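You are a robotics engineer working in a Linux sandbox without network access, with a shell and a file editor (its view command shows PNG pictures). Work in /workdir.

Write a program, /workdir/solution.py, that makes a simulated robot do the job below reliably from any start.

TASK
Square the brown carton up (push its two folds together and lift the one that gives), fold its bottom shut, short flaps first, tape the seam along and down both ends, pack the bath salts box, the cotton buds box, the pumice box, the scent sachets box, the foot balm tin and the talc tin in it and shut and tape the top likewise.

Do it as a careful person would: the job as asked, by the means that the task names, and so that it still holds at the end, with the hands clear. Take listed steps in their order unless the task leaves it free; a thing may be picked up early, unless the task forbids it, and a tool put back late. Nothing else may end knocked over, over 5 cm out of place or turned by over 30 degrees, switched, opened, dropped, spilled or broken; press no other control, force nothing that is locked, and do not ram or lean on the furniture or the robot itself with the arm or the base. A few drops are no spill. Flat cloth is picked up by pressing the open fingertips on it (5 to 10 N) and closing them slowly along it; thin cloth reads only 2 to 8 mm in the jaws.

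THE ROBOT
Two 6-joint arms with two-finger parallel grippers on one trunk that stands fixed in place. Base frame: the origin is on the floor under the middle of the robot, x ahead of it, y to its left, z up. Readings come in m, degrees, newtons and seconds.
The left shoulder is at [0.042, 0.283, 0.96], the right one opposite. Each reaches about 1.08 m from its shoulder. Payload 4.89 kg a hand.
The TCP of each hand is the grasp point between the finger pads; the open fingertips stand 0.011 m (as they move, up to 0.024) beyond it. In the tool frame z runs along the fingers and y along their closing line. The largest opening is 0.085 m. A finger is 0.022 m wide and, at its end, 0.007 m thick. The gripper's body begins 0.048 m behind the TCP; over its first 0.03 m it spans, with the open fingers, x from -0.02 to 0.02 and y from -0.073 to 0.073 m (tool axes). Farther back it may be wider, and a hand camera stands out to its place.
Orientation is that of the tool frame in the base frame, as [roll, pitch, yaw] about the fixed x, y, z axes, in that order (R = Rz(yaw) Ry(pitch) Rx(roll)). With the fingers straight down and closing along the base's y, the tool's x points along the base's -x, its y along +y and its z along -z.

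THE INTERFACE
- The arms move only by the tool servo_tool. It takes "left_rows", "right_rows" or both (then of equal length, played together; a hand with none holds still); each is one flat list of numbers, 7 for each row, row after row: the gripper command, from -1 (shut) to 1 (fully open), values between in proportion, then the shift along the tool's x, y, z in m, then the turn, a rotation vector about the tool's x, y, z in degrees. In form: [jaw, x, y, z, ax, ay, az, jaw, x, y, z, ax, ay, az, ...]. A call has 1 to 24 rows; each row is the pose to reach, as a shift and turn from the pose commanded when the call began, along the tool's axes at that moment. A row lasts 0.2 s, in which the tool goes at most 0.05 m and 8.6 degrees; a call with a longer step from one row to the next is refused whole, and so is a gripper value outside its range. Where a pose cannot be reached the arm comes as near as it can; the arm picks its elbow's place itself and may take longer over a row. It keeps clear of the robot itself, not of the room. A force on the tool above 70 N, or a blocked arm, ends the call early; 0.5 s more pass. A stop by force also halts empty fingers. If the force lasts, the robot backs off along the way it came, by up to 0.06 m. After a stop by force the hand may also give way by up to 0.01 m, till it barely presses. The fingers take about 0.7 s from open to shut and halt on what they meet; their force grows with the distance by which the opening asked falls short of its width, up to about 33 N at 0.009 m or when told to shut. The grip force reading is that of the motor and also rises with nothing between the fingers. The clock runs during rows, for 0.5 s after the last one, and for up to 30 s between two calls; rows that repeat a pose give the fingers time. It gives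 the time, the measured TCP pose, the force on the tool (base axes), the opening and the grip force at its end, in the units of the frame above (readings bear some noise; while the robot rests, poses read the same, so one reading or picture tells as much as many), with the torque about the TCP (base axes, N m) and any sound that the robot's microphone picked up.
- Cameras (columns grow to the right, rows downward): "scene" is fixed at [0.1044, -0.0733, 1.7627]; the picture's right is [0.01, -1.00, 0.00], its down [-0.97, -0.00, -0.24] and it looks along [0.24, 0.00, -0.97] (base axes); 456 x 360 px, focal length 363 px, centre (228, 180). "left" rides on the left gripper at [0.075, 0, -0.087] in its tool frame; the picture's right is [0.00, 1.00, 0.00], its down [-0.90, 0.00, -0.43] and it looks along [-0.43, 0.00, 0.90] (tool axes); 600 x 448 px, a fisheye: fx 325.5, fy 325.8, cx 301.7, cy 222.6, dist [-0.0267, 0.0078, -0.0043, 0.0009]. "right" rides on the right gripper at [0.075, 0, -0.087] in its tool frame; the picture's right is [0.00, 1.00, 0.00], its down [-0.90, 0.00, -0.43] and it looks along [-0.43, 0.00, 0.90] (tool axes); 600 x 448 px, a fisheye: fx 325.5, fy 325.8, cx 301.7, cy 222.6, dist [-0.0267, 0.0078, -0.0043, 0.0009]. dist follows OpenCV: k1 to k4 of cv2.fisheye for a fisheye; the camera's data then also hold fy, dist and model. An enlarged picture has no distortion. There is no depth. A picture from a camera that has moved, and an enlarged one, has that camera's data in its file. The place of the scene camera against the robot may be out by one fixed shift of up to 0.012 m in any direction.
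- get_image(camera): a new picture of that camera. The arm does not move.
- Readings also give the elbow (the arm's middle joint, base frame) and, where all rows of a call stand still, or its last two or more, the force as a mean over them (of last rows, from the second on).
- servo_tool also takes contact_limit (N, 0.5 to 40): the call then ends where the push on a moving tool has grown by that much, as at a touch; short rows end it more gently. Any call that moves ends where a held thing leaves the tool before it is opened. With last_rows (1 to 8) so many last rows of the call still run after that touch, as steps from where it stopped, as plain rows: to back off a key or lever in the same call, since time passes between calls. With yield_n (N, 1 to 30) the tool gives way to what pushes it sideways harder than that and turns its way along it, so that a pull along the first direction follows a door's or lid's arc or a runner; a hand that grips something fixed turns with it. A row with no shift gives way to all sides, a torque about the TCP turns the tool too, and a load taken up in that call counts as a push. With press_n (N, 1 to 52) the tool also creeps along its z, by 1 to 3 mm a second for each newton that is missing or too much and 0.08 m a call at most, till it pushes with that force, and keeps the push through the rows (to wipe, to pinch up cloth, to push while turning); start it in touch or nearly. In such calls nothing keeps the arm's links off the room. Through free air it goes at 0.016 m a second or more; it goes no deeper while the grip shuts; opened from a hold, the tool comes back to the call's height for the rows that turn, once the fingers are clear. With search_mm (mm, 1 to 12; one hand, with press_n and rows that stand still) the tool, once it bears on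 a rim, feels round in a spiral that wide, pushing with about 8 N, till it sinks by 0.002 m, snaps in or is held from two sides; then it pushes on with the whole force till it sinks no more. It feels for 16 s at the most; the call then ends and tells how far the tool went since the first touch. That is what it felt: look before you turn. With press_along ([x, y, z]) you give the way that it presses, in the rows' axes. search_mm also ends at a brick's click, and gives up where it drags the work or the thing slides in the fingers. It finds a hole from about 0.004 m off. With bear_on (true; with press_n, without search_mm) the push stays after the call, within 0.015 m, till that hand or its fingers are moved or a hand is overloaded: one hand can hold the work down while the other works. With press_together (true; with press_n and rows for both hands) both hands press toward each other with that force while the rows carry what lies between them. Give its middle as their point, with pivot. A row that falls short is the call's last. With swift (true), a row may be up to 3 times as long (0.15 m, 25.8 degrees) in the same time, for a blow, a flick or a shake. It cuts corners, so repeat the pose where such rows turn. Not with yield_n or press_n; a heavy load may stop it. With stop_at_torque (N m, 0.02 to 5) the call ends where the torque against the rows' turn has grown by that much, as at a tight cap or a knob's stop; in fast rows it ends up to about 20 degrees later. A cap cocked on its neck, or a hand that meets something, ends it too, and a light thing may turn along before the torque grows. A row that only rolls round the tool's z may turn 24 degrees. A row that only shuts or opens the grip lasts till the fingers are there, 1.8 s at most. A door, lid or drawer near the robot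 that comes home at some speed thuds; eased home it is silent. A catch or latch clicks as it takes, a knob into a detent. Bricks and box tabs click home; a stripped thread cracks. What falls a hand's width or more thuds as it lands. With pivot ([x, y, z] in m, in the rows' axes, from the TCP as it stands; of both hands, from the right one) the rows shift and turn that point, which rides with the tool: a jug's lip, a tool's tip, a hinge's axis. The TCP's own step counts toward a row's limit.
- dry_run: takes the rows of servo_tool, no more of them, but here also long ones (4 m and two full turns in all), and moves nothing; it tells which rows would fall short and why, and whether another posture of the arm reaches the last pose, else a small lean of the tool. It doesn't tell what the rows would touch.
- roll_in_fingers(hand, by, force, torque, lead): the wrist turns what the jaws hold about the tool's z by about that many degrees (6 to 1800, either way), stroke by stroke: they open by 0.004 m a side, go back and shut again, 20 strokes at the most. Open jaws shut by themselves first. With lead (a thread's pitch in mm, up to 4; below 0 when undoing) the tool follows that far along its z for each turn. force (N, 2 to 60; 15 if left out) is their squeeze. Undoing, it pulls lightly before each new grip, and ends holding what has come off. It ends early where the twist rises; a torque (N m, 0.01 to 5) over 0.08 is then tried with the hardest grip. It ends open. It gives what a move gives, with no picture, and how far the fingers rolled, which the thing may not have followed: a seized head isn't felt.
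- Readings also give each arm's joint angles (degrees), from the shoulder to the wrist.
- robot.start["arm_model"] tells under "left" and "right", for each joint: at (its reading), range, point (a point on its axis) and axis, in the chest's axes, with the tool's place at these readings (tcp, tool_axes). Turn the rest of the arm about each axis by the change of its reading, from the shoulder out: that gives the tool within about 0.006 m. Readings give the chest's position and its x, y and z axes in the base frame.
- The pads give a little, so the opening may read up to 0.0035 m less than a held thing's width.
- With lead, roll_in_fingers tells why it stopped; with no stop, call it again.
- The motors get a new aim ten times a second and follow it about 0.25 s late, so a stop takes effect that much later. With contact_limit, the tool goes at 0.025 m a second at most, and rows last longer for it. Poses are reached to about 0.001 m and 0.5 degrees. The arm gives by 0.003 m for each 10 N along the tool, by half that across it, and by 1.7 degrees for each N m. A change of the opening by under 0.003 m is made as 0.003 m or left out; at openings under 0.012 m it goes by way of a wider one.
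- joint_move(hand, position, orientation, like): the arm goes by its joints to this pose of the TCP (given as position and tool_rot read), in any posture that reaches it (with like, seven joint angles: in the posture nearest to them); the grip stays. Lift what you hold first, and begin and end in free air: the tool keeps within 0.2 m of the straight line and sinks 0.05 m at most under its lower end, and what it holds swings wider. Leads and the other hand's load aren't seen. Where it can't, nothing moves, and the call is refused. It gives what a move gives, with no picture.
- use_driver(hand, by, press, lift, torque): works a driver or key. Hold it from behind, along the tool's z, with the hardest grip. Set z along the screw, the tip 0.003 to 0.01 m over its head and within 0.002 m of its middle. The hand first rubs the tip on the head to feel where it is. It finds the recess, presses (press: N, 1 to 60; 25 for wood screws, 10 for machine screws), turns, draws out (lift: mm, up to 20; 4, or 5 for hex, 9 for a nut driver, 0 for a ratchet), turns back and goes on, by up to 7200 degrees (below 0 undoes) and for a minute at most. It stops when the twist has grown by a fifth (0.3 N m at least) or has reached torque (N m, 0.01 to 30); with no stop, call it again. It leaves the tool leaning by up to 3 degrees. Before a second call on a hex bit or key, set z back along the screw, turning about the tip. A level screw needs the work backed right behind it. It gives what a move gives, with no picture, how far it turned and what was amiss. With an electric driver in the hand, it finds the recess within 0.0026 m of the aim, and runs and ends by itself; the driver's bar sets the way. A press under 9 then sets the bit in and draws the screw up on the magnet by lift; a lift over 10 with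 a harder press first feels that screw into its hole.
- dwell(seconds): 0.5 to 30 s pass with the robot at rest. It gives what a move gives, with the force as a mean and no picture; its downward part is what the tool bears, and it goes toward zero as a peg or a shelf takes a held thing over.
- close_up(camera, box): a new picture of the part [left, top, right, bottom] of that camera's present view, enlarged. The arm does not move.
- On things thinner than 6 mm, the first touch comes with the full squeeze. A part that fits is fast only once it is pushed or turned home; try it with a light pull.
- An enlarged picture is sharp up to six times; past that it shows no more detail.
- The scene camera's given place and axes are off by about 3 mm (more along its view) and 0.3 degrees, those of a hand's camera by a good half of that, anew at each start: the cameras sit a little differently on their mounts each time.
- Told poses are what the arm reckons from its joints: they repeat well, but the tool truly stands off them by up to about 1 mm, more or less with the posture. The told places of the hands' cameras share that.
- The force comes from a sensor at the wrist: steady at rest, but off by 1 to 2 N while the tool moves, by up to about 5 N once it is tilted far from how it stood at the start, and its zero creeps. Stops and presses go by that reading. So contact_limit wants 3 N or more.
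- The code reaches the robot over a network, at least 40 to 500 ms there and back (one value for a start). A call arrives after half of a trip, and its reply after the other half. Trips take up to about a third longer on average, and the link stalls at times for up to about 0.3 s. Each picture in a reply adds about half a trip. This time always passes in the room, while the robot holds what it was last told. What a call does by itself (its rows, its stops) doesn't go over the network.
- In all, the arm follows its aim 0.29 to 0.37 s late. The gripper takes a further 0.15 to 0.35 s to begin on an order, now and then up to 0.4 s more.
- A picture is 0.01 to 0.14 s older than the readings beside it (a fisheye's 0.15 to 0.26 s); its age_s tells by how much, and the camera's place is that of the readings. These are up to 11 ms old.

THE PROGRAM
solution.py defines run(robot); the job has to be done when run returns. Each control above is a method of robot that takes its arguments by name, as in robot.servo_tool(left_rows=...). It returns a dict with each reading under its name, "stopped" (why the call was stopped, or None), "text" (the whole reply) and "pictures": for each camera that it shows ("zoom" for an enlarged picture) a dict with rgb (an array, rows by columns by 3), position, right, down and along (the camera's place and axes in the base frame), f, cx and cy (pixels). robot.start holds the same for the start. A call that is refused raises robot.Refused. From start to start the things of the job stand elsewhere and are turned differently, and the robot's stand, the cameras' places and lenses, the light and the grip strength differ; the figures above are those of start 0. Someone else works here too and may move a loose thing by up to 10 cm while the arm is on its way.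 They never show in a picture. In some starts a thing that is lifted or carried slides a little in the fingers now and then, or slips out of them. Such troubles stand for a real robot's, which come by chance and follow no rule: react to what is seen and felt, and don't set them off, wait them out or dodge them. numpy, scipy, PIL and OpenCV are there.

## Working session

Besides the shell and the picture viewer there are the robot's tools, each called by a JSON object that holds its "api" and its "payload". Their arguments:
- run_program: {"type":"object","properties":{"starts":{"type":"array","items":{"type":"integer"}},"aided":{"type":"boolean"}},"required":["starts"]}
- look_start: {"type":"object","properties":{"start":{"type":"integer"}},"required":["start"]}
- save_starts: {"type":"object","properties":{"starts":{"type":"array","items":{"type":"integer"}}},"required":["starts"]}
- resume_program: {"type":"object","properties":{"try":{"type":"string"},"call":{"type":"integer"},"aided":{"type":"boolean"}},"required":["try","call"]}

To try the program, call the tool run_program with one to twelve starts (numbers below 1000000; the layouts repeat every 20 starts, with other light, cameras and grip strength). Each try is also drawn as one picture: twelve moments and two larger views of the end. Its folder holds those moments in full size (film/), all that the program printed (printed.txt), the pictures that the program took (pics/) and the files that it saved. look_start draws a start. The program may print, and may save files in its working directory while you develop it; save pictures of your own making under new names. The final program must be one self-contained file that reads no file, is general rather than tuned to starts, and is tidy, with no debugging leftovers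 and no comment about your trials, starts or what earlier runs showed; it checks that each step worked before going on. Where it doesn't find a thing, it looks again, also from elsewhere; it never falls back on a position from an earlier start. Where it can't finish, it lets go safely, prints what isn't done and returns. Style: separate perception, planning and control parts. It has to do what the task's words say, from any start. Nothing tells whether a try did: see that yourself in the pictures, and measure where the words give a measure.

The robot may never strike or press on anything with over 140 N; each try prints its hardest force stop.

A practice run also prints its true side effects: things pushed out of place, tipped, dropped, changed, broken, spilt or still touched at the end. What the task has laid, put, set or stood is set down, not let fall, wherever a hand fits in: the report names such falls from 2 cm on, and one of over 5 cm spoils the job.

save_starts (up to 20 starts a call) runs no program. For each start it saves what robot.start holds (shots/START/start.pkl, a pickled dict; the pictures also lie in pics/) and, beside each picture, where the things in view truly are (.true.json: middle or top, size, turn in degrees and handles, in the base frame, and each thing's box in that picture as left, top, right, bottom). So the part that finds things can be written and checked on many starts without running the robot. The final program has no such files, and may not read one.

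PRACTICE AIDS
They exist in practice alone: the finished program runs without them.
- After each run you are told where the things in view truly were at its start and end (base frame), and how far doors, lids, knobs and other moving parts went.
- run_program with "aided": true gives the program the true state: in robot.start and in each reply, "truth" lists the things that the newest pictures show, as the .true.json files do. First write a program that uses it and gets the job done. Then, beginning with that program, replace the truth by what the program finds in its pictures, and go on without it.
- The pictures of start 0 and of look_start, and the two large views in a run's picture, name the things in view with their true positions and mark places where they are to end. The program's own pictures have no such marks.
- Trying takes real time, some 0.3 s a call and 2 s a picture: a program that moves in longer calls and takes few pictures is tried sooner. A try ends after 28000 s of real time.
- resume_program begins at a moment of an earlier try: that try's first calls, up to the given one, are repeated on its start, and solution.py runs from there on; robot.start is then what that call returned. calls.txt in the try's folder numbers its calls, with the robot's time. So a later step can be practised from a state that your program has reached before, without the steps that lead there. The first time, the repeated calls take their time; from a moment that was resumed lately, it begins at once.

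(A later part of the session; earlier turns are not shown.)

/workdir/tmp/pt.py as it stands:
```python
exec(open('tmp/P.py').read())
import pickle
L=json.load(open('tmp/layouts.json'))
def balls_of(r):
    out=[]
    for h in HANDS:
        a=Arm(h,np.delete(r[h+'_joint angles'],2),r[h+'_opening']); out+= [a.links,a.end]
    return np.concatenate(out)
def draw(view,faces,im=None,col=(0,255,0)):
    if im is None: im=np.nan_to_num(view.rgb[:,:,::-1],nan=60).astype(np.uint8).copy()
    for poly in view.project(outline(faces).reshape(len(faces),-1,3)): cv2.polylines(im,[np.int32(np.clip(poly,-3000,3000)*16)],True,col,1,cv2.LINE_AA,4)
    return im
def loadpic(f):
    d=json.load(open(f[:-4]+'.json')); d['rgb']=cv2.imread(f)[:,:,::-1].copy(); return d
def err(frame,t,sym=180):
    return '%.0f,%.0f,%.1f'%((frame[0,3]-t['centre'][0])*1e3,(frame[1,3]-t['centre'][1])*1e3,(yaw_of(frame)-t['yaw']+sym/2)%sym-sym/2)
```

{"api": "run_program", "payload": {"starts": [90,91,82,86], "aided": true}}

```text
start 90: the program ran to its end; ended at 1665 s after 664 calls; force stops 0; side effects: none; picture: runs/059_start90/film.png
truly, at the start (base frame, m): bath salts box middle [0.473, -0.216, 0.766], turned -43.0 degrees; brown carton inside top [0.674, 0.177, 0.826], turned -135.0 degrees; cotton buds box middle [0.556, -0.163, 0.764], turned -135.0 degrees; pumice box middle [0.406, -0.171, 0.762], turned -135.0 degrees; scent sachets box middle [0.489, -0.104, 0.763], turned -135.0 degrees; foot balm tin middle [0.348, -0.113, 0.763], turned -65.0 degrees; talc tin middle [0.367, -0.025, 0.767], turned -127.0 degrees; brown carton left bottom flap middle [0.67, 0.231, 0.756], turned to 0.0 degrees (shut 90.0, open 0.0); brown carton front bottom flap middle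 [0.643, 0.209, 0.75], turned to 0.0 degrees (shut 90.0, open 0.0); brown carton left wall middle [0.73, 0.17, 0.756], turned to 2.0 degrees (shut 90.0, open 0.0); packing board middle [0.666, 0.093, 0.744], turned -135.0 degrees; brown carton back bottom flap middle [0.536, 0.103, 0.759], turned to 0.0 degrees (shut 90.0, open 0.0); brown carton left top flap middle [0.79, 0.11, 0.756], turned to 0.0 degrees (shut 90.0, open 0.0); carton leaflet middle [0.794, -0.25, 0.873], turned -132.0 degrees; brown carton front top flap middle [0.767, 0.082, 0.75], turned to 0.0 degrees (shut 90.0, open 0.0); brown carton back wall middle [0.598, 0.04, 0.759], turned to 178.0 degrees (shut 90.0, open 0.0)
truly, at the end (base frame, m): brown carton middle [0.729, 0.047, 0.8], turned -127.0 degrees
truly, parts that move: brown carton left bottom flap turns from 90 (shut) to 0 (open) degrees: 0 at the start, 0 to 138.9 on the way, 89.7 at the end; brown carton front bottom flap turns from 90 (shut) to 0 (open) degrees: 0 at the start, 0 to 90.3 on the way, 90 at the end; brown carton left wall turns from 90 (shut) to 0 (open) degrees: 2 at the start, 2 to 127.3 on the way, 87.5 at the end; brown carton back bottom flap turns from 90 (shut) to 0 (open) degrees: 0 at the start, 0 to 90.3 on the way, 90 at the end; brown carton left top flap turns from 90 (shut) to 0 (open) degrees: 0 at the start, 0 to 108 on the way, 90 at the end; brown carton front top flap turns from 90 (shut) to 0 (open) degrees: 0 at the start, -0.9 to 90.3 on the way, 90.3 at the end; brown carton back wall turns from 90 (shut) to 0 (open) degrees: 178 at the start, 52.7 to 178 on the way, 92.5 at the end; brown carton right top flap turns from 90 (shut) to 0 (open) degrees: -0 at the start, -0 to 107.3 on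 the way, 90 at the end

start 91: the program ran to its end; ended at 1077 s after 413 calls; force stops 0; side effects: none; picture: runs/059_start91/film.png
truly, at the start (base frame, m): brown carton middle [0.493, 0.252, 0.75], turned -90.0 degrees; bath salts box middle [0.611, -0.182, 0.766], turned -90.0 degrees; brown carton inside top [0.448, 0.252, 0.826], turned -90.0 degrees; cotton buds box middle [0.642, -0.088, 0.764], turned -172.0 degrees; pumice box middle [0.544, -0.204, 0.762], turned 79.0 degrees; scent sachets box middle [0.51, -0.075, 0.763], turned -90.0 degrees; foot balm tin middle [0.439, -0.196, 0.763], turned -57.0 degrees; talc tin middle [0.415, -0.046, 0.767], turned 51.0 degrees; brown carton left wall middle [0.493, 0.287, 0.756], turned to 2.0 degrees (shut 90.0, open 0.0); brown carton left top flap middle [0.578, 0.288, 0.756], turned to 0.0 degrees (shut 90.0, open 0.0); red tape gun middle [0.503, 0.514, 0.777], turned -2.0 degrees; brown carton front top flap middle [0.582, 0.253, 0.75], turned to 0.0 degrees (shut 90.0, open 0.0); brown carton left bottom flap middle [0.408, 0.287, 0.756], turned to 0.0 degrees (shut 90.0, open 0.0); brown carton right top flap middle [0.579, 0.068, 0.752], turned to -0.0 degrees (shut 90.0, open 0.0); brown carton right wall middle [0.494, 0.067, 0.752], turned to 2.0 degrees (shut 90.0, open 0.0); brown carton front bottom flap middle [0.404, 0.252, 0.75], turned to 0.0 degrees (shut 90.0, open 0.0)
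truly, at the end (base frame, m): brown carton middle [0.576, 0.204, 0.8], turned -111.0 degrees
truly, parts that move: brown carton left wall turns from 90 (shut) to 0 (open) degrees: 2 at the start, 2 to 127.1 on the way, 88 at the end; brown carton left top flap turns from 90 (shut) to 0 (open) degrees: 0 at the start, 0 to 108.2 on the way, 89.9 at the end; brown carton front top flap turns from 90 (shut) to 0 (open) degrees: 0 at the start, -0.4 to 90.3 on the way, 90.2 at the end; brown carton left bottom flap turns from 90 (shut) to 0 (open) degrees: 0 at the start, 0 to 143.7 on the way, 89.7 at the end; brown carton right top flap turns from 90 (shut) to 0 (open) degrees: -0 at the start, -0 to 107.7 on the way, 89.9 at the end; brown carton right wall turns from 90 (shut) to 0 (open) degrees: 2 at the start, 2 to 127.1 on the way, 88 at the end; brown carton front bottom flap turns from 90 (shut) to 0 (open) degrees: 0 at the start, -0.1 to 90.3 on the way, 90 at the end; brown carton back top flap turns from 90 (shut) to 0 (open) degrees: 0 at the start, -1.7 to 90.3 on the way, 90.2 at the end

start 82: the program ran to its end; ended at 1181 s after 436 calls; force stops 0; side effects: none; picture: runs/059_start82/film.png
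truly, at the start (base frame, m): bath salts box middle [0.484, -0.267, 0.766], turned -39.0 degrees; brown carton inside top [0.679, 0.183, 0.826], turned -135.0 degrees; cotton buds box middle [0.564, -0.158, 0.764], turned -135.0 degrees; pumice box middle [0.414, -0.166, 0.762], turned -135.0 degrees; scent sachets box middle [0.49, -0.09, 0.763], turned -135.0 degrees; foot balm tin middle [0.328, -0.047, 0.763], turned 80.0 degrees; talc tin middle [0.381, 0.025, 0.767], turned 13.0 degrees; brown carton left bottom flap middle [0.675, 0.237, 0.756], turned to 0.0 degrees (shut 90.0, open 0.0); brown carton front bottom flap middle [0.648, 0.215, 0.75], turned to 0.0 degrees (shut 90.0, open 0.0); brown carton left wall middle [0.736, 0.177, 0.756], turned to 2.0 degrees (shut 90.0, open 0.0); carton leaflet middle [0.769, -0.246, 0.873], turned -142.0 degrees; brown carton right top flap middle [0.64, -0.039, 0.752], turned to -0.0 degrees (shut 90.0, open 0.0); red tape gun middle [0.904, 0.329, 0.777], turned -47.0 degrees; brown carton back top flap middle [0.667, -0.017, 0.759], turned to 0.0 degrees (shut 90.0, open 0.0); brown carton right wall middle [0.58, 0.021, 0.752], turned to 2.0 degrees (shut 90.0, open 0.0); brown carton back bottom flap middle [0.542, 0.109, 0.759], turned to 0.0 degrees (shut 90.0, open 0.0)
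truly, at the end (base frame, m): brown carton middle [0.714, 0.073, 0.8], turned -129.0 degrees
truly, parts that move: brown carton left bottom flap turns from 90 (shut) to 0 (open) degrees: 0 at the start, 0 to 135.5 on the way, 89.7 at the end; brown carton front bottom flap turns from 90 (shut) to 0 (open) degrees: 0 at the start, 0 to 90.3 on the way, 90 at the end; brown carton left wall turns from 90 (shut) to 0 (open) degrees: 2 at the start, 2 to 127.7 on the way, 87.7 at the end; brown carton right top flap turns from 90 (shut) to 0 (open) degrees: -0 at the start, -0 to 109 on the way, 89.9 at the end; brown carton back top flap turns from 90 (shut) to 0 (open) degrees: 0 at the start, 0 to 90.3 on the way, 90.2 at the end; brown carton right wall turns from 90 (shut) to 0 (open) degrees: 2 at the start, 2 to 90.3 on the way, 87.7 at the end; brown carton back bottom flap turns from 90 (shut) to 0 (open) degrees: 0 at the start, 0 to 90.3 on the way, 90 at the end; brown carton back wall turns from 90 (shut) to 0 (open) degrees: 178 at the start, 52.3 to 178 on the way, 92.3 at the end

start 86: the program ran to its end; ended at 1174 s after 473 calls; force stops 1, the hardest at 70 N; side effects: none; picture: runs/059_start86/film.png
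truly, at the start (base frame, m): bath salts box middle [0.469, -0.231, 0.766], turned -136.0 degrees; brown carton inside top [0.672, 0.185, 0.826], turned -136.0 degrees; cotton buds box middle [0.528, -0.156, 0.764], turned 157.0 degrees; pumice box middle [0.409, -0.111, 0.762], turned 133.0 degrees; scent sachets box middle [0.477, -0.084, 0.763], turned -136.0 degrees; foot balm tin middle [0.301, -0.061, 0.763], turned -108.0 degrees; talc tin middle [0.43, 0.003, 0.767], turned 89.0 degrees; brown carton left bottom flap middle [0.669, 0.239, 0.756], turned to 0.0 degrees (shut 90.0, open 0.0); brown carton back top flap middle [0.656, -0.015, 0.759], turned to 0.0 degrees (shut 90.0, open 0.0); carton leaflet middle [0.776, -0.24, 0.873], turned -136.0 degrees; brown carton front bottom flap middle [0.641, 0.217, 0.75], turned to 0.0 degrees (shut 90.0, open 0.0); brown carton right wall middle [0.569, 0.025, 0.752], turned to 2.0 degrees (shut 90.0, open 0.0); brown carton back wall middle [0.595, 0.049, 0.759], turned to 178.0 degrees (shut 90.0, open 0.0); brown carton back bottom flap middle [0.533, 0.113, 0.759], turned to 0.0 degrees (shut 90.0, open 0.0); brown carton right bottom flap middle [0.51, 0.086, 0.752], turned to -0.0 degrees (shut 90.0, open 0.0); brown carton left wall middle [0.728, 0.178, 0.756], turned to 2.0 degrees (shut 90.0, open 0.0)
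truly, at the end (base frame, m): brown carton middle [0.712, -0.001, 0.8], turned -136.0 degrees
truly, parts that move: brown carton left bottom flap turns from 90 (shut) to 0 (open) degrees: 0 at the start, 0 to 137.4 on the way, 89.7 at the end; brown carton back top flap turns from 90 (shut) to 0 (open) degrees: 0 at the start, 0 to 90.3 on the way, 90.1 at the end; brown carton front bottom flap turns from 90 (shut) to 0 (open) degrees: 0 at the start, 0 to 90.3 on the way, 90 at the end; brown carton right wall turns from 90 (shut) to 0 (open) degrees: 2 at the start, 2 to 90.4 on the way, 88 at the end; brown carton back wall turns from 90 (shut) to 0 (open) degrees: 178 at the start, 52.9 to 178 on the way, 92 at the end; brown carton back bottom flap turns from 90 (shut) to 0 (open) degrees: 0 at the start, 0 to 90.3 on the way, 90 at the end; brown carton right bottom flap turns from 90 (shut) to 0 (open) degrees: -0 at the start, -0 to 140.7 on the way, 89.7 at the end; brown carton left wall turns from 90 (shut) to 0 (open) degrees: 2 at the start, 2 to 127.1 on the way, 88 at the end
```

```bash
cd /workdir; grep -H "SETBACK\|tape_seen\|leant" runs/059_*/log.txt | cut -c1-260; awk '/=== STEP 16/{p=1} p' runs/059_start90/log.txt | grep -v "find_carton\|near sup\|search" | cut -c1-170 | head -150
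```

```text
runs/059_start82/log.txt:155 432 tape_seen [1.0, 1.0, 1.0] (0.0s)
runs/059_start82/log.txt:273 749 SETBACK <run_path>.Setback: stopped in row 5 (left hand): the held thing left the tool; the commanded pose is now the measured one ['pack_one', 'take_good', 'play', 'play']
runs/059_start82/log.txt:430 1160 tape_seen [1.0, 1.0, 1.0] (0.0s)
runs/059_start86/log.txt:155 392 tape_seen [1.0, 1.0, 1.0] (0.0s)
runs/059_start86/log.txt:412 1032 SETBACK <run_path>.Setback: stopped in row 13 (left hand): the force on the tool passed its limit at 70 N (the readings are from after the stop); the commanded pose is now the measured one ['tape', 'empty_hands', '<lambda>', '
runs/059_start86/log.txt:468 1158 tape_seen [1.0, 1.0, 1.0] (0.0s)
runs/059_start90/log.txt:158 423 tape_seen [1.0, 1.0, 1.0] (0.0s)
runs/059_start90/log.txt:409 1051 tape_seen [0.91, 1.0, 0.0] (0.0s)
runs/059_start90/log.txt:413 1060 tape_seen [1.0, 1.0, 0.0] (0.0s)
runs/059_start90/log.txt:413 1060 SETBACK <run_path>.Setback: the tape does not cover the seam and both ends ['tape']
runs/059_start90/log.txt:491 1249 tape_seen [1.0, 1.0, 0.5] (0.0s)
runs/059_start90/log.txt:495 1258 tape_seen [1.0, 1.0, 0.67] (0.0s)
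runs/059_start90/log.txt:495 1258 SETBACK <run_path>.Setback: the tape does not cover the seam and both ends ['tape']
runs/059_start90/log.txt:574 1446 tape_seen [1.0, 1.0, 0.33] (0.0s)
runs/059_start90/log.txt:578 1455 tape_seen [1.0, 1.0, 0.5] (0.0s)
runs/059_start90/log.txt:578 1455 SETBACK <run_path>.Setback: the tape does not cover the seam and both ends ['tape']
runs/059_start90/log.txt:659 1649 tape_seen [1.0, 1.0, 1.0] (0.0s)
runs/059_start91/log.txt:155 410 tape_seen [1.0, 1.0, 1.0] (0.0s)
runs/059_start91/log.txt:408 1061 tape_seen [1.0, 1.0, 1.0] (0.0s)
335 868 === STEP 16
343 890 tape/take_gun l z807 e0.3 F[ 0.  -1.1  0. ] T[1.6 0.  0.1] o54.7 g0
344 892 tape/take_gun l z777 e0.1 F[ 0.3 -0.8  0.7] T[1.2 0.4 0. ] o54.7 g0
345 895 tape/take_gun/grip l z777 e0.1 F[ 0.2 -0.8  0.5] T[ 1.6 -1.8  1.1] o22.0 g44
346 895 gauge du -0.0 dw -0.0 true du 5.4 dw 0.4
347 900 tape/take_gun l z832 e0.2 F[ 0.7 -1.7 -5.2] T[ 0.4  3.7 -2.3] o22.0 g44
348 901 tape/take_gun l z901 e0.7 F[ 1.  -1.7 -5. ] T[ 0.5  3.7 -2.6] o22.0 g44
351 917   route ok crossing ['left'] [-0.1 -0.1  0.   0.3  0.3 -0.1  0.  -0.1  0.2  0.4 -0.2  0.5]
352 917 gauge du -0.3 dw -7.1 true du 5.1 dw -0.6
356 922 tape/lay_strip/hold_down r z876 e3.3 F[ 1.  -0.7  8.1] T[0.9 0.5 2.4] o83.2 g3
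357 925 tape/lay_strip/hold_down bear z867 F[-2.1  1.  23.9] T[1.1 1.9 2.4]
358 928 tape/lay_strip/land/go l z908 e0.8 F[ 0.6  1.9 -1.9] T[ 2.   3.2 -3.7] o22.0 g44
359 930 tape/lay_strip/press/go l z913 e2.1 F[-2.3 -3.2 -2.3] T[-4.1  5.9 -3.6] o22.0 g44
360 931 tape/lay_strip/press/go l z919 e1.7 F[-1.5 -1.6 -3.2] T[-3.9  6.3 -3.9] o22.0 g44
361 933 tape/lay_strip/press/go l z920 e2.5 F[-1.4 -1.7 -3. ] T[-4.   6.7 -4.5] o22.0 g44
362 935 tape/lay_strip/press/go l z920 e3.1 F[-2.5 -3.9 -2.1] T[-4.9  6.4 -4.2] o22.0 g44
363 937   MSG heard: snap, rip
363 937 tape/lay_strip/press/go l z942 e3.0 F[-1.6 -2.  -3. ] T[-4.6  6.  -6.2] o22.0 g44
364 940 tape/lay_strip/press/go l z966 e2.1 F[-2.1 -2.4 -2.7] T[-4.9  8.4 -5.7] o22.0 g44
365 945 tape/lay_strip/go l z1023 e0.3 F[ 1.   2.4 -2.3] T[ 2.2  2.3 -4.7] o22.0 g44
366 946 tape/lay_strip/land/go l z1021 e0.9 F[ 0.8  2.  -1.9] T[ 2.5  2.7 -4.1] o22.0 g44
367 948 tape/lay_strip/press/go l z1015 e2.3 F[0.5 1.8 5.2] T[ 8.1 -1.7 -4.5] o22.0 g44
368 950 tape/lay_strip/press/go l z1015 e2.0 F[1.  1.5 4.7] T[ 7.9 -2.3 -4.5] o22.0 g44
369 953 tape/lay_strip/press/go l z1015 e2.1 F[0.4 1.6 4.8] T[ 7.7 -1.5 -4.6] o22.0 g44
370 955 tape/lay_strip/back_off r z916 e11.3 F[ 0.1 -0.7 -0.4] T[1.4 0.3 0.4] o85.0 g0
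372 961 tape/lay_strip/hold_down r z881 e0.5 F[-0.2 -0.4 -0.4] T[0.6 0.  0.1] o12.4 g0
373 964 tape/lay_strip/hold_down bear z878 F[-5.5 -0.9 22.1] T[0.7 1.1 0.2]
374 966 tape/lay_strip/press/go l z1014 e1.4 F[1.5 2.  4.8] T[ 8.2 -3.2 -5.5] o22.0 g44
375 968 tape/lay_strip/press/go l z1018 e1.1 F[0.9 1.8 5.9] T[ 8.9 -2.1 -4.4] o22.0 g44
376 971 tape/lay_strip/press/go l z1022 e1.2 F[0.4 1.1 6.2] T[ 8.2 -2.6 -4.2] o22.0 g44
377 974 tape/lay_strip/press/go l z1025 e0.8 F[0.6 1.5 6.6] T[ 8.3 -2.2 -4.7] o22.0 g44
378 975 tape/lay_strip/press/go l z1026 e0.3 F[2.1 2.7 2.1] T[ 6.1 -1.5 -5.8] o22.0 g44
379 977 tape/lay_strip/press/go l z1025 e1.6 F[1.2 1.2 5.5] T[ 7.3 -2.  -5. ] o22.0 g44
380 980 tape/lay_strip/press/go l z1028 e1.4 F[0.5 1.1 5.8] T[ 6.9 -2.2 -4.4] o22.0 g44
381 982 tape/lay_strip/press/go l z1031 e1.2 F[0.1 1.5 5.9] T[ 7.3 -1.2 -4.1] o22.0 g44
382 985 tape/lay_strip/press/go l z1034 e0.9 F[0.4 1.3 5.6] T[ 6.3 -1.9 -4.6] o22.0 g44
383 987 tape/lay_strip/press/go l z1035 e0.8 F[0.6 2.6 6.5] T[ 8.6 -1.  -4.4] o22.0 g44
384 989 tape/lay_strip/go l z1045 e1.3 F[ 0.9  2.9 -2.6] T[ 2.5  1.5 -5.2] o22.0 g44
385 989 gauge du -0.6 dw -3.0 true du 5.0 dw 0.5
387 1004 tape/lay_strip/go l z933 e3.1 F[ 3.   5.5 -2.3] T[ 8.4 -2.3 -4.8] o22.0 g44
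388 1005 tape/lay_strip/land/go l z933 e3.1 F[ 3.1  5.4 -2.2] T[ 8.8 -1.9 -4.8] o22.0 g44
389 1007 tape/lay_strip/press/go l z938 e4.7 F[ 8.2 11.2 -1.4] T[12.7 -6.4 -4.8] o22.3 g44
390 1008 tape/lay_strip/press/go l z937 e3.5 F[ 5.2  7.5 -2.6] T[12.  -4.6 -4.7] o22.3 g43
391 1010 tape/lay_strip/press/go l z938 e4.0 F[ 6.8 10.1 -1.2] T[12.5 -4.8 -5.1] o22.3 g44
392 1012 tape/lay_strip/press/go l z917 e3.5 F[ 7.  10.2 -1. ] T[12.5 -4.6 -5.4] o22.3 g44
393 1015 tape/lay_strip/press/go l z896 e3.7 F[ 6.6 10.6 -1.1] T[12.2 -4.6 -5.8] o22.3 g44
394 1021   MSG heard: snap
394 1021 tape/lay_strip/go l z1050 e1.6 F[ 1.1  2.  -2.9] T[ 4.  -0.3 -4.4] o22.3 g44
395 1023 tape/lay_strip/back_off r z918 e10.7 F[-1.1 -0.7 -0.5] T[ 1.  -1.  -0.7] o18.0 g0
396 1023 gauge du -0.6 dw -3.8 true du 5.3 dw 3.6
398 1032   route ok crossing ['left'] [ 0.1 -0.   0.4  0.3  0.2  0.2 -0.5 -0.2  0.5  0.4 -0.3 -0.7]
399 1034 tape/empty_hands/put_gun_down l z836 e0.7 F[ 0.1 -1.8 -4.9] T[ 0.3  3.3 -1.8] o22.0 g44
400 1038 tape/empty_hands/put_gun_down l z781 e0.6 F[-0.3 -0.8 -3.8] T[2.9 2.  0. ] o22.0 g44
401 1040   MSG stopped in row 5 (left hand): the force on the tool changed by as much as was asked; the commanded pose now lies on the row's line, as far along as the too
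401 1040 tape/empty_hands/put_gun_down/put_down l z777 e0.0 F[ 0.  -1.  -1.2] T[3.2 2.8 0.2] o22.0 g44
402 1042 empty_hands/put_gun_down/put_down/let_go/grip l z777 e0.1 F[ 0.1 -0.6  0.2] T[1.1 0.1 0. ] o55.6 g0
403 1044 tape/empty_hands/put_gun_down/put_down l z847 e0.6 F[-0.3 -0.5 -0.4] T[ 0.9 -0.6 -0.1] o55.6 g0
409 1051 tape_seen [0.91, 1.0, 0.0] (0.0s)
413 1060 tape_seen [1.0, 1.0, 0.0] (0.0s)
413 1060 SETBACK <run_path>.Setback: the tape does not cover the seam and both ends ['tape']
430 1094 tape/take_gun l z807 e0.6 F[ 0.  -0.9  0.6] T[ 1.4 -0.1  0.1] o55.3 g0
431 1096 tape/take_gun l z777 e0.5 F[ 0.1 -0.8  0.4] T[ 1.3 -0.1  0. ] o55.3 g0
432 1098 tape/take_gun/grip l z777 e0.3 F[-0.8 -1.2  1. ] T[ 0.2 -1.5 -1.2] o22.0 g43
433 1098 gauge du -0.0 dw -0.0 true du 4.8 dw -0.7
434 1103 tape/take_gun l z832 e1.3 F[ 0.7 -1.4 -5. ] T[ 0.3  3.4 -2.1] o22.0 g44
435 1105 tape/take_gun l z902 e1.1 F[ 0.2 -1.4 -5.2] T[ 0.1  3.2 -1.7] o22.0 g44
438 1123   route ok crossing ['left'] [ 0.3  0.3 -0.4  0.1 -0.6 -0.1 -0.1  0.  -0.3  0.4 -0.2  0.2]
439 1123 gauge du -0.4 dw -8.5 true du 4.6 dw -1.1
443 1129 tape/lay_strip/hold_down r z873 e0.3 F[-0.2 -1.2  0.4] T[ 1.3 -0.1  0.3] o84.8 g0
444 1132 tape/lay_strip/hold_down bear z868 F[-2.  -0.9 24.2] T[ 0.   1.7 -2.7]
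445 1135 tape/lay_strip/land/go l z908 e0.6 F[ 0.4  1.1 -2.5] T[ 0.9  3.  -3.7] o22.0 g44
446 1136 tape/lay_strip/press/go l z912 e3.8 F[-4.  -4.9 -1.5] T[-5.4  7.5 -2.9] o22.0 g44
447 1138 tape/lay_strip/press/go l z920 e3.0 F[-3.7 -2.6 -2.7] T[-4.8  8.1 -2.6] o22.0 g43
448 1141   MSG heard: snap, rip
448 1141 tape/lay_strip/press/go l z943 e2.9 F[-3.5 -3.5 -1.7] T[-4.3  8.1 -2.8] o22.0 g44
449 1143 tape/lay_strip/press/go l z966 e2.9 F[-2.6 -2.3 -3. ] T[-4.6  6.9 -3.3] o22.0 g44
450 1148 tape/lay_strip/go l z1024 e1.0 F[ 0.9  2.  -2.3] T[ 2.1  2.3 -4.2] o22.0 g44
451 1150 tape/lay_strip/land/go l z1022 e0.7 F[ 0.7  2.5 -1.9] T[ 2.7  2.8 -4.6] o22.0 g43
452 1152 tape/lay_strip/press/go l z1015 e1.9 F[0.5 1.9 4.9] T[ 8.  -1.2 -4.4] o22.0 g44
453 1154 tape/lay_strip/press/go l z1015 e1.9 F[0.5 1.5 4.6] T[ 7.3 -2.  -4.5] o22.0 g44
454 1156 tape/lay_strip/press/go l z1014 e1.7 F[0.6 1.5 4.2] T[ 7.1 -2.3 -4.5] o22.0 g44
455 1158 tape/lay_strip/back_off r z915 e12.6 F[ 0.2 -0.8 -0.1] T[1.2 0.4 0.5] o85.0 g0
457 1164 tape/lay_strip/hold_down r z880 e0.6 F[-0.4  0.2  0.2] T[-0.5 -0.8  0.5] o12.8 g0
458 1167 tape/lay_strip/hold_down bear z878 F[-5.6 -0.4 24.5] T[0.2 1.9 0.7]
459 1169 tape/lay_strip/press/go l z1014 e1.4 F[1.1 2.5 3.9] T[ 8.1 -2.1 -4.5] o22.0 g44
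460 1171 tape/lay_strip/press/go l z1018 e1.6 F[0.3 1.4 5. ] T[ 7.4 -2.4 -4.3] o22.0 g43
461 1174 tape/lay_strip/press/go l z1022 e1.1 F[0.  1.1 4.9] T[ 7.3 -1.2 -3.6] o22.0 g44
462 1177 tape/lay_strip/press/go l z1025 e1.4 F[0.  1.2 4.6] T[ 6.9 -1.7 -3.7] o22.0 g44
463 1179 tape/lay_strip/press/go l z1028 e1.1 F[0.7 1.4 3.4] T[ 6.2 -0.6 -4.1] o22.0 g43
464 1181 tape/lay_strip/press/go l z1028 e1.7 F[-0.1  1.4  5. ] T[ 7.1 -1.7 -3.9] o22.0 g43
465 1184 tape/lay_strip/press/go l z1031 e1.6 F[0.1 1.5 5. ] T[ 6.8 -0.8 -4. ] o22.0 g44
466 1186 tape/lay_strip/press/go l z1034 e2.0 F[0.2 1.  5.5] T[ 6.2 -2.  -4.1] o22.0 g44
467 1188 tape/lay_strip/press/go l z1036 e1.8 F[-0.3  0.9  6. ] T[ 6.6 -1.7 -3.5] o22.0 g44
468 1190 tape/lay_strip/go l z1046 e1.1 F[ 0.7  2.  -2.3] T[ 2.8  1.7 -4.2] o22.0 g44
469 1190 gauge du -0.8 dw -5.1 true du 4.9 dw 1.7
471 1205 tape/lay_strip/go l z935 e2.3 F[ 2.4  4.7 -1.4] T[ 8.1 -1.2 -3.8] o22.0 g44
472 1206 tape/lay_strip/land/go l z934 e2.3 F[ 2.8  4.7 -1.8] T[ 7.8 -1.6 -4.3] o22.0 g44
473 1208 tape/lay_strip/press/go l z939 e3.6 F[ 7.   9.4 -1.9] T[12.5 -6.4 -3.1] o22.3 g44
474 1210 tape/lay_strip/press/go l z919 e3.6 F[ 6.   9.5 -0.9] T[12.  -4.1 -5.3] o22.3 g44
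475 1213 tape/lay_strip/press/go l z898 e3.2 F[ 5.7  9.1 -1.1] T[11.3 -3.8 -5.2] o22.3 g44
476 1218   MSG heard: snap
476 1218 tape/lay_strip/go l z1051 e1.9 F[ 0.5  1.9 -2.3] T[ 4.4  0.2 -3.8] o22.3 g44
477 1222 tape/lay_strip/back_off r z917 e10.9 F[-0.5 -0.4 -0.7] T[ 0.7 -0.4 -0.1] o18.4 g0
478 1222 gauge du -0.4 dw -4.5 true du 4.1 dw 5.6
480 1230   route ok crossing ['left'] [ 0.1  0.6 -1.1 -0.5  0.1  0.  -0.4  0.   0.3  0.1 -0.1 -0.4]
481 1232 tape/empty_hands/put_gun_down l z834 e1.2 F[ 0.3 -1.7 -4.7] T[ 0.8  3.1 -1.8] o22.0 g43
482 1236 tape/empty_hands/put_gun_down l z781 e0.9 F[-0.2 -0.9 -4.1] T[3.  2.5 0. ] o22.0 g43
483 1238   MSG stopped in row 5 (left hand): the force on the tool changed by as much as was asked; the commanded pose now lies on the row's line, as far along as the too
483 1238 tape/empty_hands/put_gun_down/put_down l z777 e0.0 F[-0.1 -1.7 -1.7] T[3.6 1.8 0. ] o22.0 g44
484 1240 empty_hands/put_gun_down/put_down/let_go/grip l z776 e1.1 F[-0.2 -1.4 -0.2] T[ 2.1 -0.4  0.1] o55.6 g0
485 1242 tape/empty_hands/put_gun_down/put_down l z846 e0.9 F[-0.2 -1.5 -0.1] T[ 2.2 -0.3 -0.1] o55.6 g0
491 1249 tape_seen [1.0, 1.0, 0.5] (0.0s)
495 1258 tape_seen [1.0, 1.0, 0.67] (0.0s)
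495 1258 SETBACK <run_path>.Setback: the tape does not cover the seam and both ends ['tape']
512 1291 tape/take_gun l z807 e0.8 F[ 0.  -1.3  0.4] T[ 1.9 -0.1  0.1] o55.3 g0
513 1293 tape/take_gun l z777 e0.4 F[-0.6 -1.3  0.5] T[ 1.9 -0.9  0.1] o55.3 g0
514 1296 tape/take_gun/grip l z777 e0.5 F[-0.3 -1.   0.5] T[ 0.5 -2.3 -0.2] o22.0 g44
515 1296 gauge du -0.0 dw -0.0 true du 5.2 dw 0.8
516 1300 tape/take_gun l z832 e0.2 F[ 0.  -1.5 -5. ] T[ 0.3  3.2 -1.7] o22.0 g44
517 1302 tape/take_gun l z902 e0.6 F[ 0.2 -1.5 -5. ] T[ 0.5  3.2 -1.8] o22.0 g44
521 1321   route ok crossing ['left'] [-0.2 -0.5  0.4 -0.2  0.5  0.3  0.1 -0.1  0.2  0.4 -0.2  0.1]
522 1321 gauge du -0.4 dw -5.5 true du 4.6 dw 1.5
526 1327 tape/lay_strip/hold_down r z873 e0.5 F[ 0.3 -0.6  0.2] T[0.8 0.4 0.8] o82.4 g0
527 1330 tape/lay_strip/hold_down bear z867 F[-2.2  1.  23.5] T[0.8 3.4 0.6]
528 1332 tape/lay_strip/land/go l z909 e1.3 F[-0.3  1.2 -2.3] T[ 0.1  3.6 -4.5] o22.0 g44
529 1334 tape/lay_strip/press/go l z913 e3.7 F[-3.8 -4.7 -2.2] T[-6.6  8.2 -3.8] o22.3 g44
530 1336 tape/lay_strip/press/go l z920 e3.6 F[-3.1 -3.3 -3.1] T[-6.6  8.5 -3.9] o22.3 g44
531 1338   MSG heard: snap, rip
531 1338 tape/lay_strip/press/go l z943 e2.9 F[-3.6 -3.1 -2.8] T[-6.5  9.  -3.5] o22.3 g44
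532 1341 tape/lay_strip/press/go l z966 e3.3 F[-2.9 -2.5 -2.7] T[-5.1  8.2 -3.4] o22.3 g44
533 1346 tape/lay_strip/go l z1023 e0.8 F[-0.1  2.4 -2.2] T[ 2.3  2.4 -3.6] o22.0 g44
534 1348 tape/lay_strip/land/go l z1022 e0.6 F[ 0.   1.9 -2.2] T[ 2.3  2.4 -3.3] o22.0 g44
535 1349 tape/lay_strip/press/go l z1015 e2.5 F[0.3 1.8 4.9] T[ 7.6 -1.6 -4.7] o22.0 g44
536 1352 tape/lay_strip/press/go l z1014 e1.9 F[-0.3  1.8  4.8] T[ 7.5 -1.5 -4.2] o22.0 g44
537 1354 tape/lay_strip/press/go l z1015 e2.2 F[-0.4  1.8  4.5] T[ 7.1 -2.1 -4. ] o22.0 g44
538 1356 tape/lay_strip/back_off r z915 e12.1 F[ 0.3 -1.1 -0.5] T[1.9 0.6 0.5] o85.0 g0
540 1362 tape/lay_strip/hold_down r z880 e0.8 F[-0.7 -0.2 -0.3] T[ 0.2 -0.8  0.1] o12.8 g0
541 1365 tape/lay_strip/hold_down bear z878 F[-5.8 -1.1 22.8] T[ 0.2  1.5 -0.5]
542 1367 tape/lay_strip/press/go l z1014 e1.9 F[0.3 2.4 3.6] T[ 7.8 -2.4 -3.9] o22.0 g44
543 1369 tape/lay_strip/press/go l z1018 e1.6 F[-0.8  1.7  4.4] T[ 7.2 -1.9 -3.4] o22.0 g43
544 1372 tape/lay_strip/press/go l z1022 e1.7 F[-0.3  2.   4.3] T[ 7.  -1.  -3.8] o22.0 g44
545 1375 tape/lay_strip/press/go l z1025 e1.4 F[-0.1  2.1  3.2] T[ 5.9 -1.  -4.3] o22.0 g44
546 1378 tape/lay_strip/press/go l z1029 e1.9 F[-0.3  1.8  4.5] T[ 6.5 -1.  -3.9] o22.0 g44
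547 1380 tape/lay_strip/press/go l z1032 e2.0 F[0.5 1.7 2.9] T[ 5.6 -0.9 -4.2] o22.0 g44
548 1382 tape/lay_strip/press/go l z1032 e2.2 F[-0.5  1.5  4.5] T[ 6.1 -1.  -3.7] o22.0 g44
549 1384 tape/lay_strip/press/go l z1035 e2.5 F[0.2 1.4 4.7] T[ 5.6 -1.4 -4.6] o22.0 g44
550 1387 tape/lay_strip/press/go l z1036 e2.0 F[-0.2  1.8  5.7] T[ 6.7 -1.4 -4.3] o22.0 g43
551 1389 tape/lay_strip/go l z1047 e1.2 F[ 0.5  2.3 -2. ] T[ 3.2  2.2 -4.4] o22.0 g44
552 1389 gauge du -0.8 dw -1.7 true du 5.1 dw 3.2
554 1403 tape/lay_strip/go l z936 e1.7 F[ 2.1  4.5 -1.6] T[ 7.9 -0.7 -4.5] o22.0 g44
```

```bash
cd /workdir; python3 tmp/ends2.py 059; grep -h "heard" runs/059_*/log.txt runs/056_*/log.txt | cut -d' ' -f6- | sort | uniq -c; for k in 90 82 86 91; do echo == $k; grep "heard\|gauge" runs/059_start$k/log.txt | cut -c1-100; done
```

```text
      9 heard: rip, snap, rip
     36 heard: snap
     25 heard: snap, rip
      3 heard: thud
== 90
95 259 gauge du -0.0 dw -0.0 true du 5.2 dw -0.4
101 280 gauge du -0.2 dw -7.8 true du 5.0 dw -0.6
134 358 gauge du -0.5 dw -5.5 true du 4.5 dw -0.1
142 388   MSG heard: snap
144 390 gauge du -0.3 dw -6.9 true du 5.1 dw 2.0
346 895 gauge du -0.0 dw -0.0 true du 5.4 dw 0.4
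352 917 gauge du -0.3 dw -7.1 true du 5.1 dw -0.6
363 937   MSG heard: snap, rip
385 989 gauge du -0.6 dw -3.0 true du 5.0 dw 0.5
394 1021   MSG heard: snap
396 1023 gauge du -0.6 dw -3.8 true du 5.3 dw 3.6
433 1098 gauge du -0.0 dw -0.0 true du 4.8 dw -0.7
439 1123 gauge du -0.4 dw -8.5 true du 4.6 dw -1.1
448 1141   MSG heard: snap, rip
469 1190 gauge du -0.8 dw -5.1 true du 4.9 dw 1.7
476 1218   MSG heard: snap
478 1222 gauge du -0.4 dw -4.5 true du 4.1 dw 5.6
515 1296 gauge du -0.0 dw -0.0 true du 5.2 dw 0.8
522 1321 gauge du -0.4 dw -5.5 true du 4.6 dw 1.5
531 1338   MSG heard: snap, rip
552 1389 gauge du -0.8 dw -1.7 true du 5.1 dw 3.2
559 1416   MSG heard: snap
561 1419 gauge du -0.7 dw -1.3 true du 4.9 dw 5.2
598 1492 gauge du -0.0 dw -0.0 true du 5.3 dw -1.1
605 1519 gauge du -0.4 dw -6.8 true du 4.7 dw -0.7
616 1539   MSG heard: snap, rip
637 1590 gauge du -0.8 dw -2.5 true du 4.7 dw -0.4
643 1612   MSG heard: snap, rip
644 1618   MSG heard: snap
646 1621 gauge du -0.7 dw -2.6 true du 5.1 dw 4.4
== 82
93 268 gauge du -0.0 dw -0.0 true du 3.9 dw -1.1
99 287 gauge du 1.6 dw 9.3 true du 7.5 dw 1.1
132 367 gauge du 1.4 dw 9.4 true du 8.0 dw 3.1
140 399   MSG heard: snap
142 402 gauge du 1.5 dw 12.2 true du 8.3 dw 3.0
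368 994 gauge du -0.0 dw -0.0 true du 3.9 dw -0.8
374 1014 gauge du -0.7 dw -2.1 true du 2.1 dw -2.5
385 1037   MSG heard: snap, rip
407 1093 gauge du -0.8 dw 0.1 true du 1.6 dw -1.6
413 1117   MSG heard: rip, snap, rip
414 1123   MSG heard: snap
416 1126 gauge du -1.0 dw 2.2 true du 2.7 dw 3.7
== 86
90 229 gauge du -0.0 dw -0.0 true du 1.4 dw 0.1
96 247 gauge du -0.5 dw -5.3 true du -0.6 dw -2.0
132 329 gauge du -0.5 dw -3.4 true du 0.6 dw -3.0
139 357   MSG heard: snap
141 359 gauge du 0.4 dw -7.3 true du 3.6 dw -8.3
362 906 gauge du -0.0 dw -0.0 true du 1.6 dw 0.3
369 928 gauge du -0.3 dw -7.5 true du 0.1 dw -5.0
377 942   MSG heard: snap, rip
402 998 gauge du -0.4 dw -7.2 true du 1.1 dw -3.9
408 1020   MSG heard: rip, snap, rip
409 1026   MSG heard: snap
411 1028 gauge du 0.5 dw -12.9 true du 3.2 dw -11.3
412 1032   MSG heard: thud
447 1113 gauge du -0.0 dw -0.0 true du 0.6 dw -1.3
450 1119 gauge du -1.0 dw 23.4 true du -0.1 dw -4.7
== 91
91 244 gauge du -0.0 dw -0.0 true du 1.1 dw -0.2
97 266 gauge du -0.2 dw -3.5 true du 2.4 dw -3.4
133 344 gauge du -0.6 dw -0.2 true du 3.0 dw 1.3
140 373   MSG heard: snap
142 380 gauge du -0.3 dw -1.2 true du 2.7 dw 2.0
346 903 gauge du -0.0 dw -0.0 true du 1.5 dw 0.3
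351 921 gauge du -0.2 dw -5.2 true du 3.3 dw -2.4
361 940   MSG heard: snap, rip
384 994 gauge du -0.7 dw -1.0 true du 3.6 dw -0.3
392 1020   MSG heard: rip, snap, rip
393 1026   MSG heard: snap
395 1029 gauge du -0.3 dw -2.4 true du 3.9 dw 0.5
```

View /workdir/tmp/m2.png

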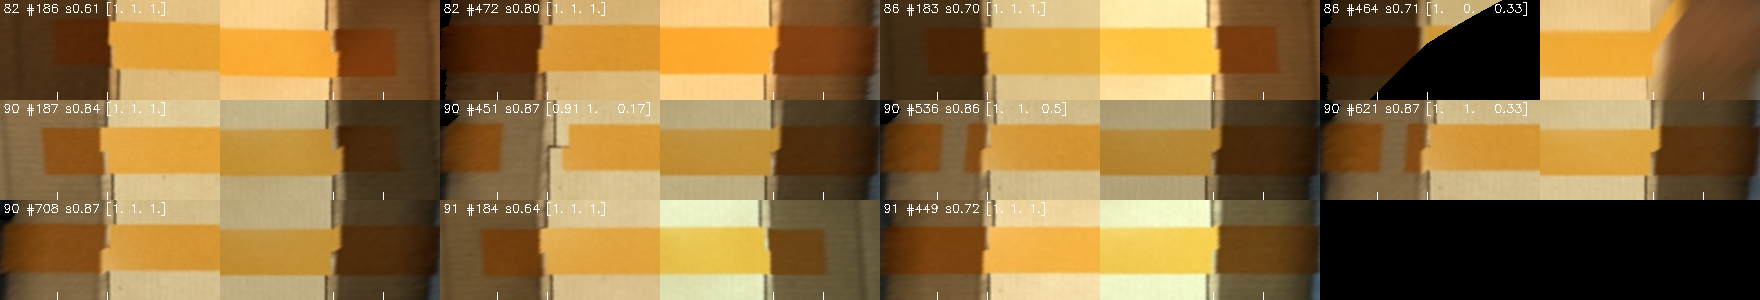

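```bash
cd /workdir; show(){ awk -v a=$2 -v b=$3 '$1>=a && $1<=b' runs/$1/log.txt | grep "lay_strip\|heard" | sed 's/tape\/lay_strip\///' | cut -c1-110; echo; }; show 059_start90 134 142; show 059_start90 552 559; show 059_start90 637 644; show 059_start91 384 393; show 059_start82 407 414; grep "find_carton" runs/059_start90/log.txt | awk '$1>330' | cut -c1-200 | head -24
```

```text
136 372 go l z1009 e1.9 F[ 4.1  5.6 -1.9] T[ 8.8 -3.7 -3.9] o22.0 g43
137 374 land/go l z1008 e1.8 F[ 3.7  5.5 -2.1] T[ 9.2 -3.6 -3.6] o22.0 g44
138 376 press/go l z1012 e2.1 F[ 4.8  7.4 -2.6] T[11.1 -5.1 -5.1] o22.3 g44
139 378 press/go l z1012 e3.3 F[ 7.   9.2 -2. ] T[10.9 -6.3 -4.9] o22.3 g44
140 380 press/go l z992 e3.1 F[ 6.9  8.5 -1.4] T[11.6 -5.6 -4.3] o22.3 g44
141 382 press/go l z971 e3.2 F[ 6.7  9.1 -0.7] T[11.6 -5.  -4.4] o22.3 g44
142 388   MSG heard: snap
142 388 go l z1125 e1.6 F[ 0.6  2.1 -2.9] T[ 3.9 -0.5 -3.9] o22.3 g44

554 1403 go l z936 e1.7 F[ 2.1  4.5 -1.6] T[ 7.9 -0.7 -4.5] o22.0 g44
555 1404 land/go l z936 e1.7 F[ 1.8  4.5 -1.6] T[ 7.8 -0.9 -3.8] o22.0 g44
556 1406 press/go l z940 e3.6 F[ 6.1  9.2 -1.7] T[11.9 -5.2 -3.9] o22.3 g44
557 1408 press/go l z919 e3.7 F[ 5.6  9.2 -1. ] T[11.5 -3.5 -5.1] o22.3 g44
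558 1411 press/go l z898 e3.4 F[ 5.5  9.3 -1.1] T[11.3 -3.5 -5.4] o22.3 g44
559 1416   MSG heard: snap
559 1416 go l z1053 e1.7 F[ 0.4  2.3 -2.9] T[ 4.  -0.1 -4.3] o22.3 g44

639 1604 go l z936 e1.7 F[ 2.5  3.8 -1.6] T[ 8.  -1.3 -3. ] o22.0 g44
640 1605 land/go l z936 e1.6 F[ 2.   3.9 -1. ] T[ 8.2 -0.6 -2.6] o22.0 g44
641 1607 press/go l z940 e3.7 F[ 6.4  9.3 -1.3] T[13.1 -5.3 -3. ] o22.3 g44
642 1609 press/go l z919 e3.8 F[ 5.4  9.1 -0.9] T[12.3 -4.3 -2.9] o22.3 g44
643 1612   MSG heard: snap, rip
643 1612 press/go l z898 e3.9 F[ 5.4  9.1 -0.8] T[12.2 -3.7 -4.2] o22.3 g43
644 1618   MSG heard: snap
644 1618 go l z1052 e2.0 F[ 0.5  1.6 -2.6] T[ 4.3  0.1 -3.5] o22.3 g43

386 1009 go l z936 e1.8 F[ 0.4 -0.3 -3.4] T[ 2.6  0.9 -0.2] o21.9 g36
387 1010 land/go l z936 e1.8 F[ 0.5 -0.1 -3.5] T[ 2.6  0.7 -0.5] o21.9 g36
388 1012 press/go l z940 e2.5 F[ 3.3  7.  -3.3] T[ 8.6 -2.1 -0.1] o22.4 g36
389 1014 press/go l z940 e1.6 F[ 1.7  3.9 -4.2] T[ 7.6 -1.3 -0.1] o22.4 g36
390 1016 press/go l z919 e1.8 F[ 1.7  3.1 -2.8] T[6.  0.1 0.4] o22.4 g36
391 1018 press/go l z919 e2.3 F[ 1.8  4.2 -2.7] T[ 6.6 -0.3  0.6] o22.4 g36
392 1020   MSG heard: rip, snap, rip
392 1020 press/go l z899 e2.4 F[ 2.   4.6 -3.4] T[ 6.7 -1.5  0.6] o22.4 g36
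393 1026   MSG heard: snap
393 1026 go l z1053 e1.5 F[ 0.4  0.  -4.6] T[ 1.4 -0.4 -0.7] o22.4 g35

409 1108 go l z934 e1.6 F[-4.6  2.6 -5.7] T[ 1.9 -3.5  3. ] o22.1 g34
410 1110 land/go l z934 e1.7 F[-4.8  2.5 -5.3] T[ 1.5 -3.3  3.6] o22.1 g34
411 1112 press/go l z939 e2.8 F[-0.5  7.3 -5.3] T[ 5.7 -7.4  4. ] o22.3 g34
412 1114 press/go l z918 e2.5 F[-0.7  7.8 -4.6] T[ 5.9 -6.5  3.3] o22.3 g34
413 1117   MSG heard: rip, snap, rip
413 1117 press/go l z897 e2.5 F[-1.1  6.4 -4.6] T[ 5.4 -6.1  4.1] o22.3 g34
414 1123   MSG heard: snap
414 1123 go l z1050 e1.7 F[-5.1  1.5 -5.9] T[-0.2 -2.7  2.7] o22.3 g34

335 868 find_carton sup 0.80 merit 3.28 [658.5  92.2] yaw -128.1 skew 0.0 roll 0 [85 48] [90 90] moved [-1.6 -2.6] |  c[660.5  92.5 800. ] dir 51.5 c[660.5  92.5 800. ] dir -36.5 kBf=90 ktf=49 kw=92 f
335 868 find_carton sup 0.61 merit 1.80 [660.8  89.9] yaw -126.5 skew 0.0 roll 0 [63  0] [90 90] moved [ 0.7 -4.9] |  c[660.5  92.5 800. ] dir 51.5 c[660.5  92.5 800. ] dir -36.5 kBf=90 ktf=49 kw=92 f
355 917 find_carton sup 0.80 merit 2.06 [657.4  90.5] yaw -128.0 skew 0.0 roll 0 [85 48] [90 90] moved [-1.1 -1.7] |  c[660.5  92.5 800. ] dir 51.5 c[660.5  92.5 800. ] dir -36.5 ktf=49 kw=92 fBf=90 f
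355 917 find_carton sup 0.80 merit 2.06 [657.3  90.5] yaw -128.0 skew 0.0 roll 0 [85 48] [90 90] moved [-1.2 -1.7] |  c[660.5  92.5 800. ] dir 51.5 c[660.5  92.5 800. ] dir -36.5 ktf=49 kw=92 fBf=90 f
406 1049 find_carton sup 0.89 merit 3.93 [660.6  92.1] yaw -128.5 skew 0.0 roll 0 [90 90] [90 90] moved [ 2.1 -0.1] |  c[662.  91. 800.] dir 51.9 c[662.  91. 800.] dir -36.0 ktf=90 kw=92 fBf=90 ftf=90
406 1049 find_carton sup 0.85 merit 4.09 [660.6  92.2] yaw -128.5 skew 0.0 roll 0 [85 48] [90 90] moved [ 2.1 -0. ] |  c[662.  91. 800.] dir 51.9 c[662.  91. 800.] dir -36.0 ktf=90 kw=92 fBf=90 ftf=90
416 1062 find_carton sup 0.75 merit 3.42 [661.6  94.3] yaw -128.4 skew 0.0 roll 0 [85 48] [90 90] moved [1.  2.2] |  c[662.  91. 800.] dir 51.9 c[662.  91. 800.] dir -36.0 ktf=90 kw=92 fBf=90 ftf=90 l
442 1123 find_carton sup 0.74 merit 1.93 [658.4  89.4] yaw -127.1 skew 0.0 roll 0 [85 48] [90 90] moved [-3.2 -4.9] |  c[662.  91. 800.] dir 51.9 c[662.  91. 800.] dir -36.0 ktf=90 kw=92 ftf=90 ltf=90
442 1123 find_carton sup 0.73 merit 1.87 [658.2  89.4] yaw -126.9 skew 0.0 roll 0 [85 48] [90 90] moved [-3.4 -4.9] |  c[662.  91. 800.] dir 51.9 c[662.  91. 800.] dir -36.0 ktf=90 kw=92 ftf=90 ltf=90
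488 1247 find_carton sup 0.90 merit 3.97 [662.1  92.3] yaw -128.2 skew 0.0 roll 0 [90 90] [90 90] moved [ 0.5 -2. ] |  c[663.5  91.  800. ] dir 52.1 c[663.5  91.  800. ] dir -35.8 ktf=90 kw=92 ftf=90 
488 1247 find_carton sup 0.83 merit 3.97 [662.   92.2] yaw -128.2 skew 0.0 roll 0 [85 48] [90 90] moved [ 0.4 -2.1] |  c[663.5  91.  800. ] dir 52.1 c[663.5  91.  800. ] dir -35.8 ktf=90 kw=92 ftf=90 
498 1260 find_carton sup 0.74 merit 3.25 [663.4  94.6] yaw -128.0 skew 0.0 roll 0 [85 48] [90 90] moved [1.3 2.2] |  c[663.5  91.  800. ] dir 52.1 c[663.5  91.  800. ] dir -35.8 ktf=90 kw=92 ftf=90 lt
525 1321 find_carton sup 0.75 merit 1.89 [659.9  89.2] yaw -127.0 skew 0.0 roll 0 [85 48] [90 90] moved [-3.5 -5.3] |  c[663.5  91.  800. ] dir 52.1 c[663.5  91.  800. ] dir -35.8 ktf=90 kw=92 ftf=90 
525 1321 find_carton sup 0.76 merit 1.90 [659.9  89.2] yaw -126.9 skew 0.0 roll 0 [85 48] [90 90] moved [-3.6 -5.3] |  c[663.5  91.  800. ] dir 52.1 c[663.5  91.  800. ] dir -35.8 ktf=90 kw=92 ftf=90 
571 1444 find_carton sup 0.90 merit 3.99 [663.7  91.6] yaw -127.8 skew 0.0 roll 0 [90 90] [90 90] moved [ 0.2 -2.9] |  c[665.   90.5 800. ] dir 52.5 c[665.   90.5 800. ] dir -35.2 ktf=90 kw=93 ftf=90 
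571 1444 find_carton sup 0.83 merit 3.86 [663.6  91.5] yaw -127.7 skew 0.0 roll 0 [85 48] [90 90] moved [ 0.1 -3. ] |  c[665.   90.5 800. ] dir 52.5 c[665.   90.5 800. ] dir -35.2 ktf=90 kw=93 ftf=90 
581 1457 find_carton sup 0.73 merit 3.15 [665.1  94.3] yaw -127.7 skew 0.0 roll 0 [85 48] [90 90] moved [1.4 2.7] |  c[665.   90.5 800. ] dir 52.5 c[665.   90.5 800. ] dir -35.2 ktf=90 kw=93 ftf=90 lt
608 1519 find_carton sup 0.72 merit 1.78 [661.1  88.8] yaw -126.2 skew 0.0 roll 0 [85 48] [90 90] moved [-3.9 -5.5] |  c[665.   90.5 800. ] dir 52.5 c[665.   90.5 800. ] dir -35.2 ktf=90 kw=93 ftf=90 
608 1519 find_carton sup 0.73 merit 1.80 [661.3  88.8] yaw -126.4 skew 0.0 roll 0 [85 48] [90 90] moved [-3.8 -5.5] |  c[665.   90.5 800. ] dir 52.5 c[665.   90.5 800. ] dir -35.2 ktf=90 kw=93 ftf=90 
656 1646 find_carton sup 0.90 merit 4.03 [664.9  91.8] yaw -127.5 skew 0.0 roll 0 [90 90] [90 90] moved [-0.2 -2.5] |  c[666.5  90.5 800. ] dir 53.0 c[666.   90.5 800. ] dir -34.6 ktf=90 kw=92 ftf=90 
656 1646 find_carton sup 0.84 merit 4.01 [664.7  91.7] yaw -127.4 skew 0.0 roll 0 [85 48] [90 90] moved [-0.4 -2.7] |  c[666.5  90.5 800. ] dir 53.0 c[666.   90.5 800. ] dir -34.6 ktf=90 kw=92 ftf=90 
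```

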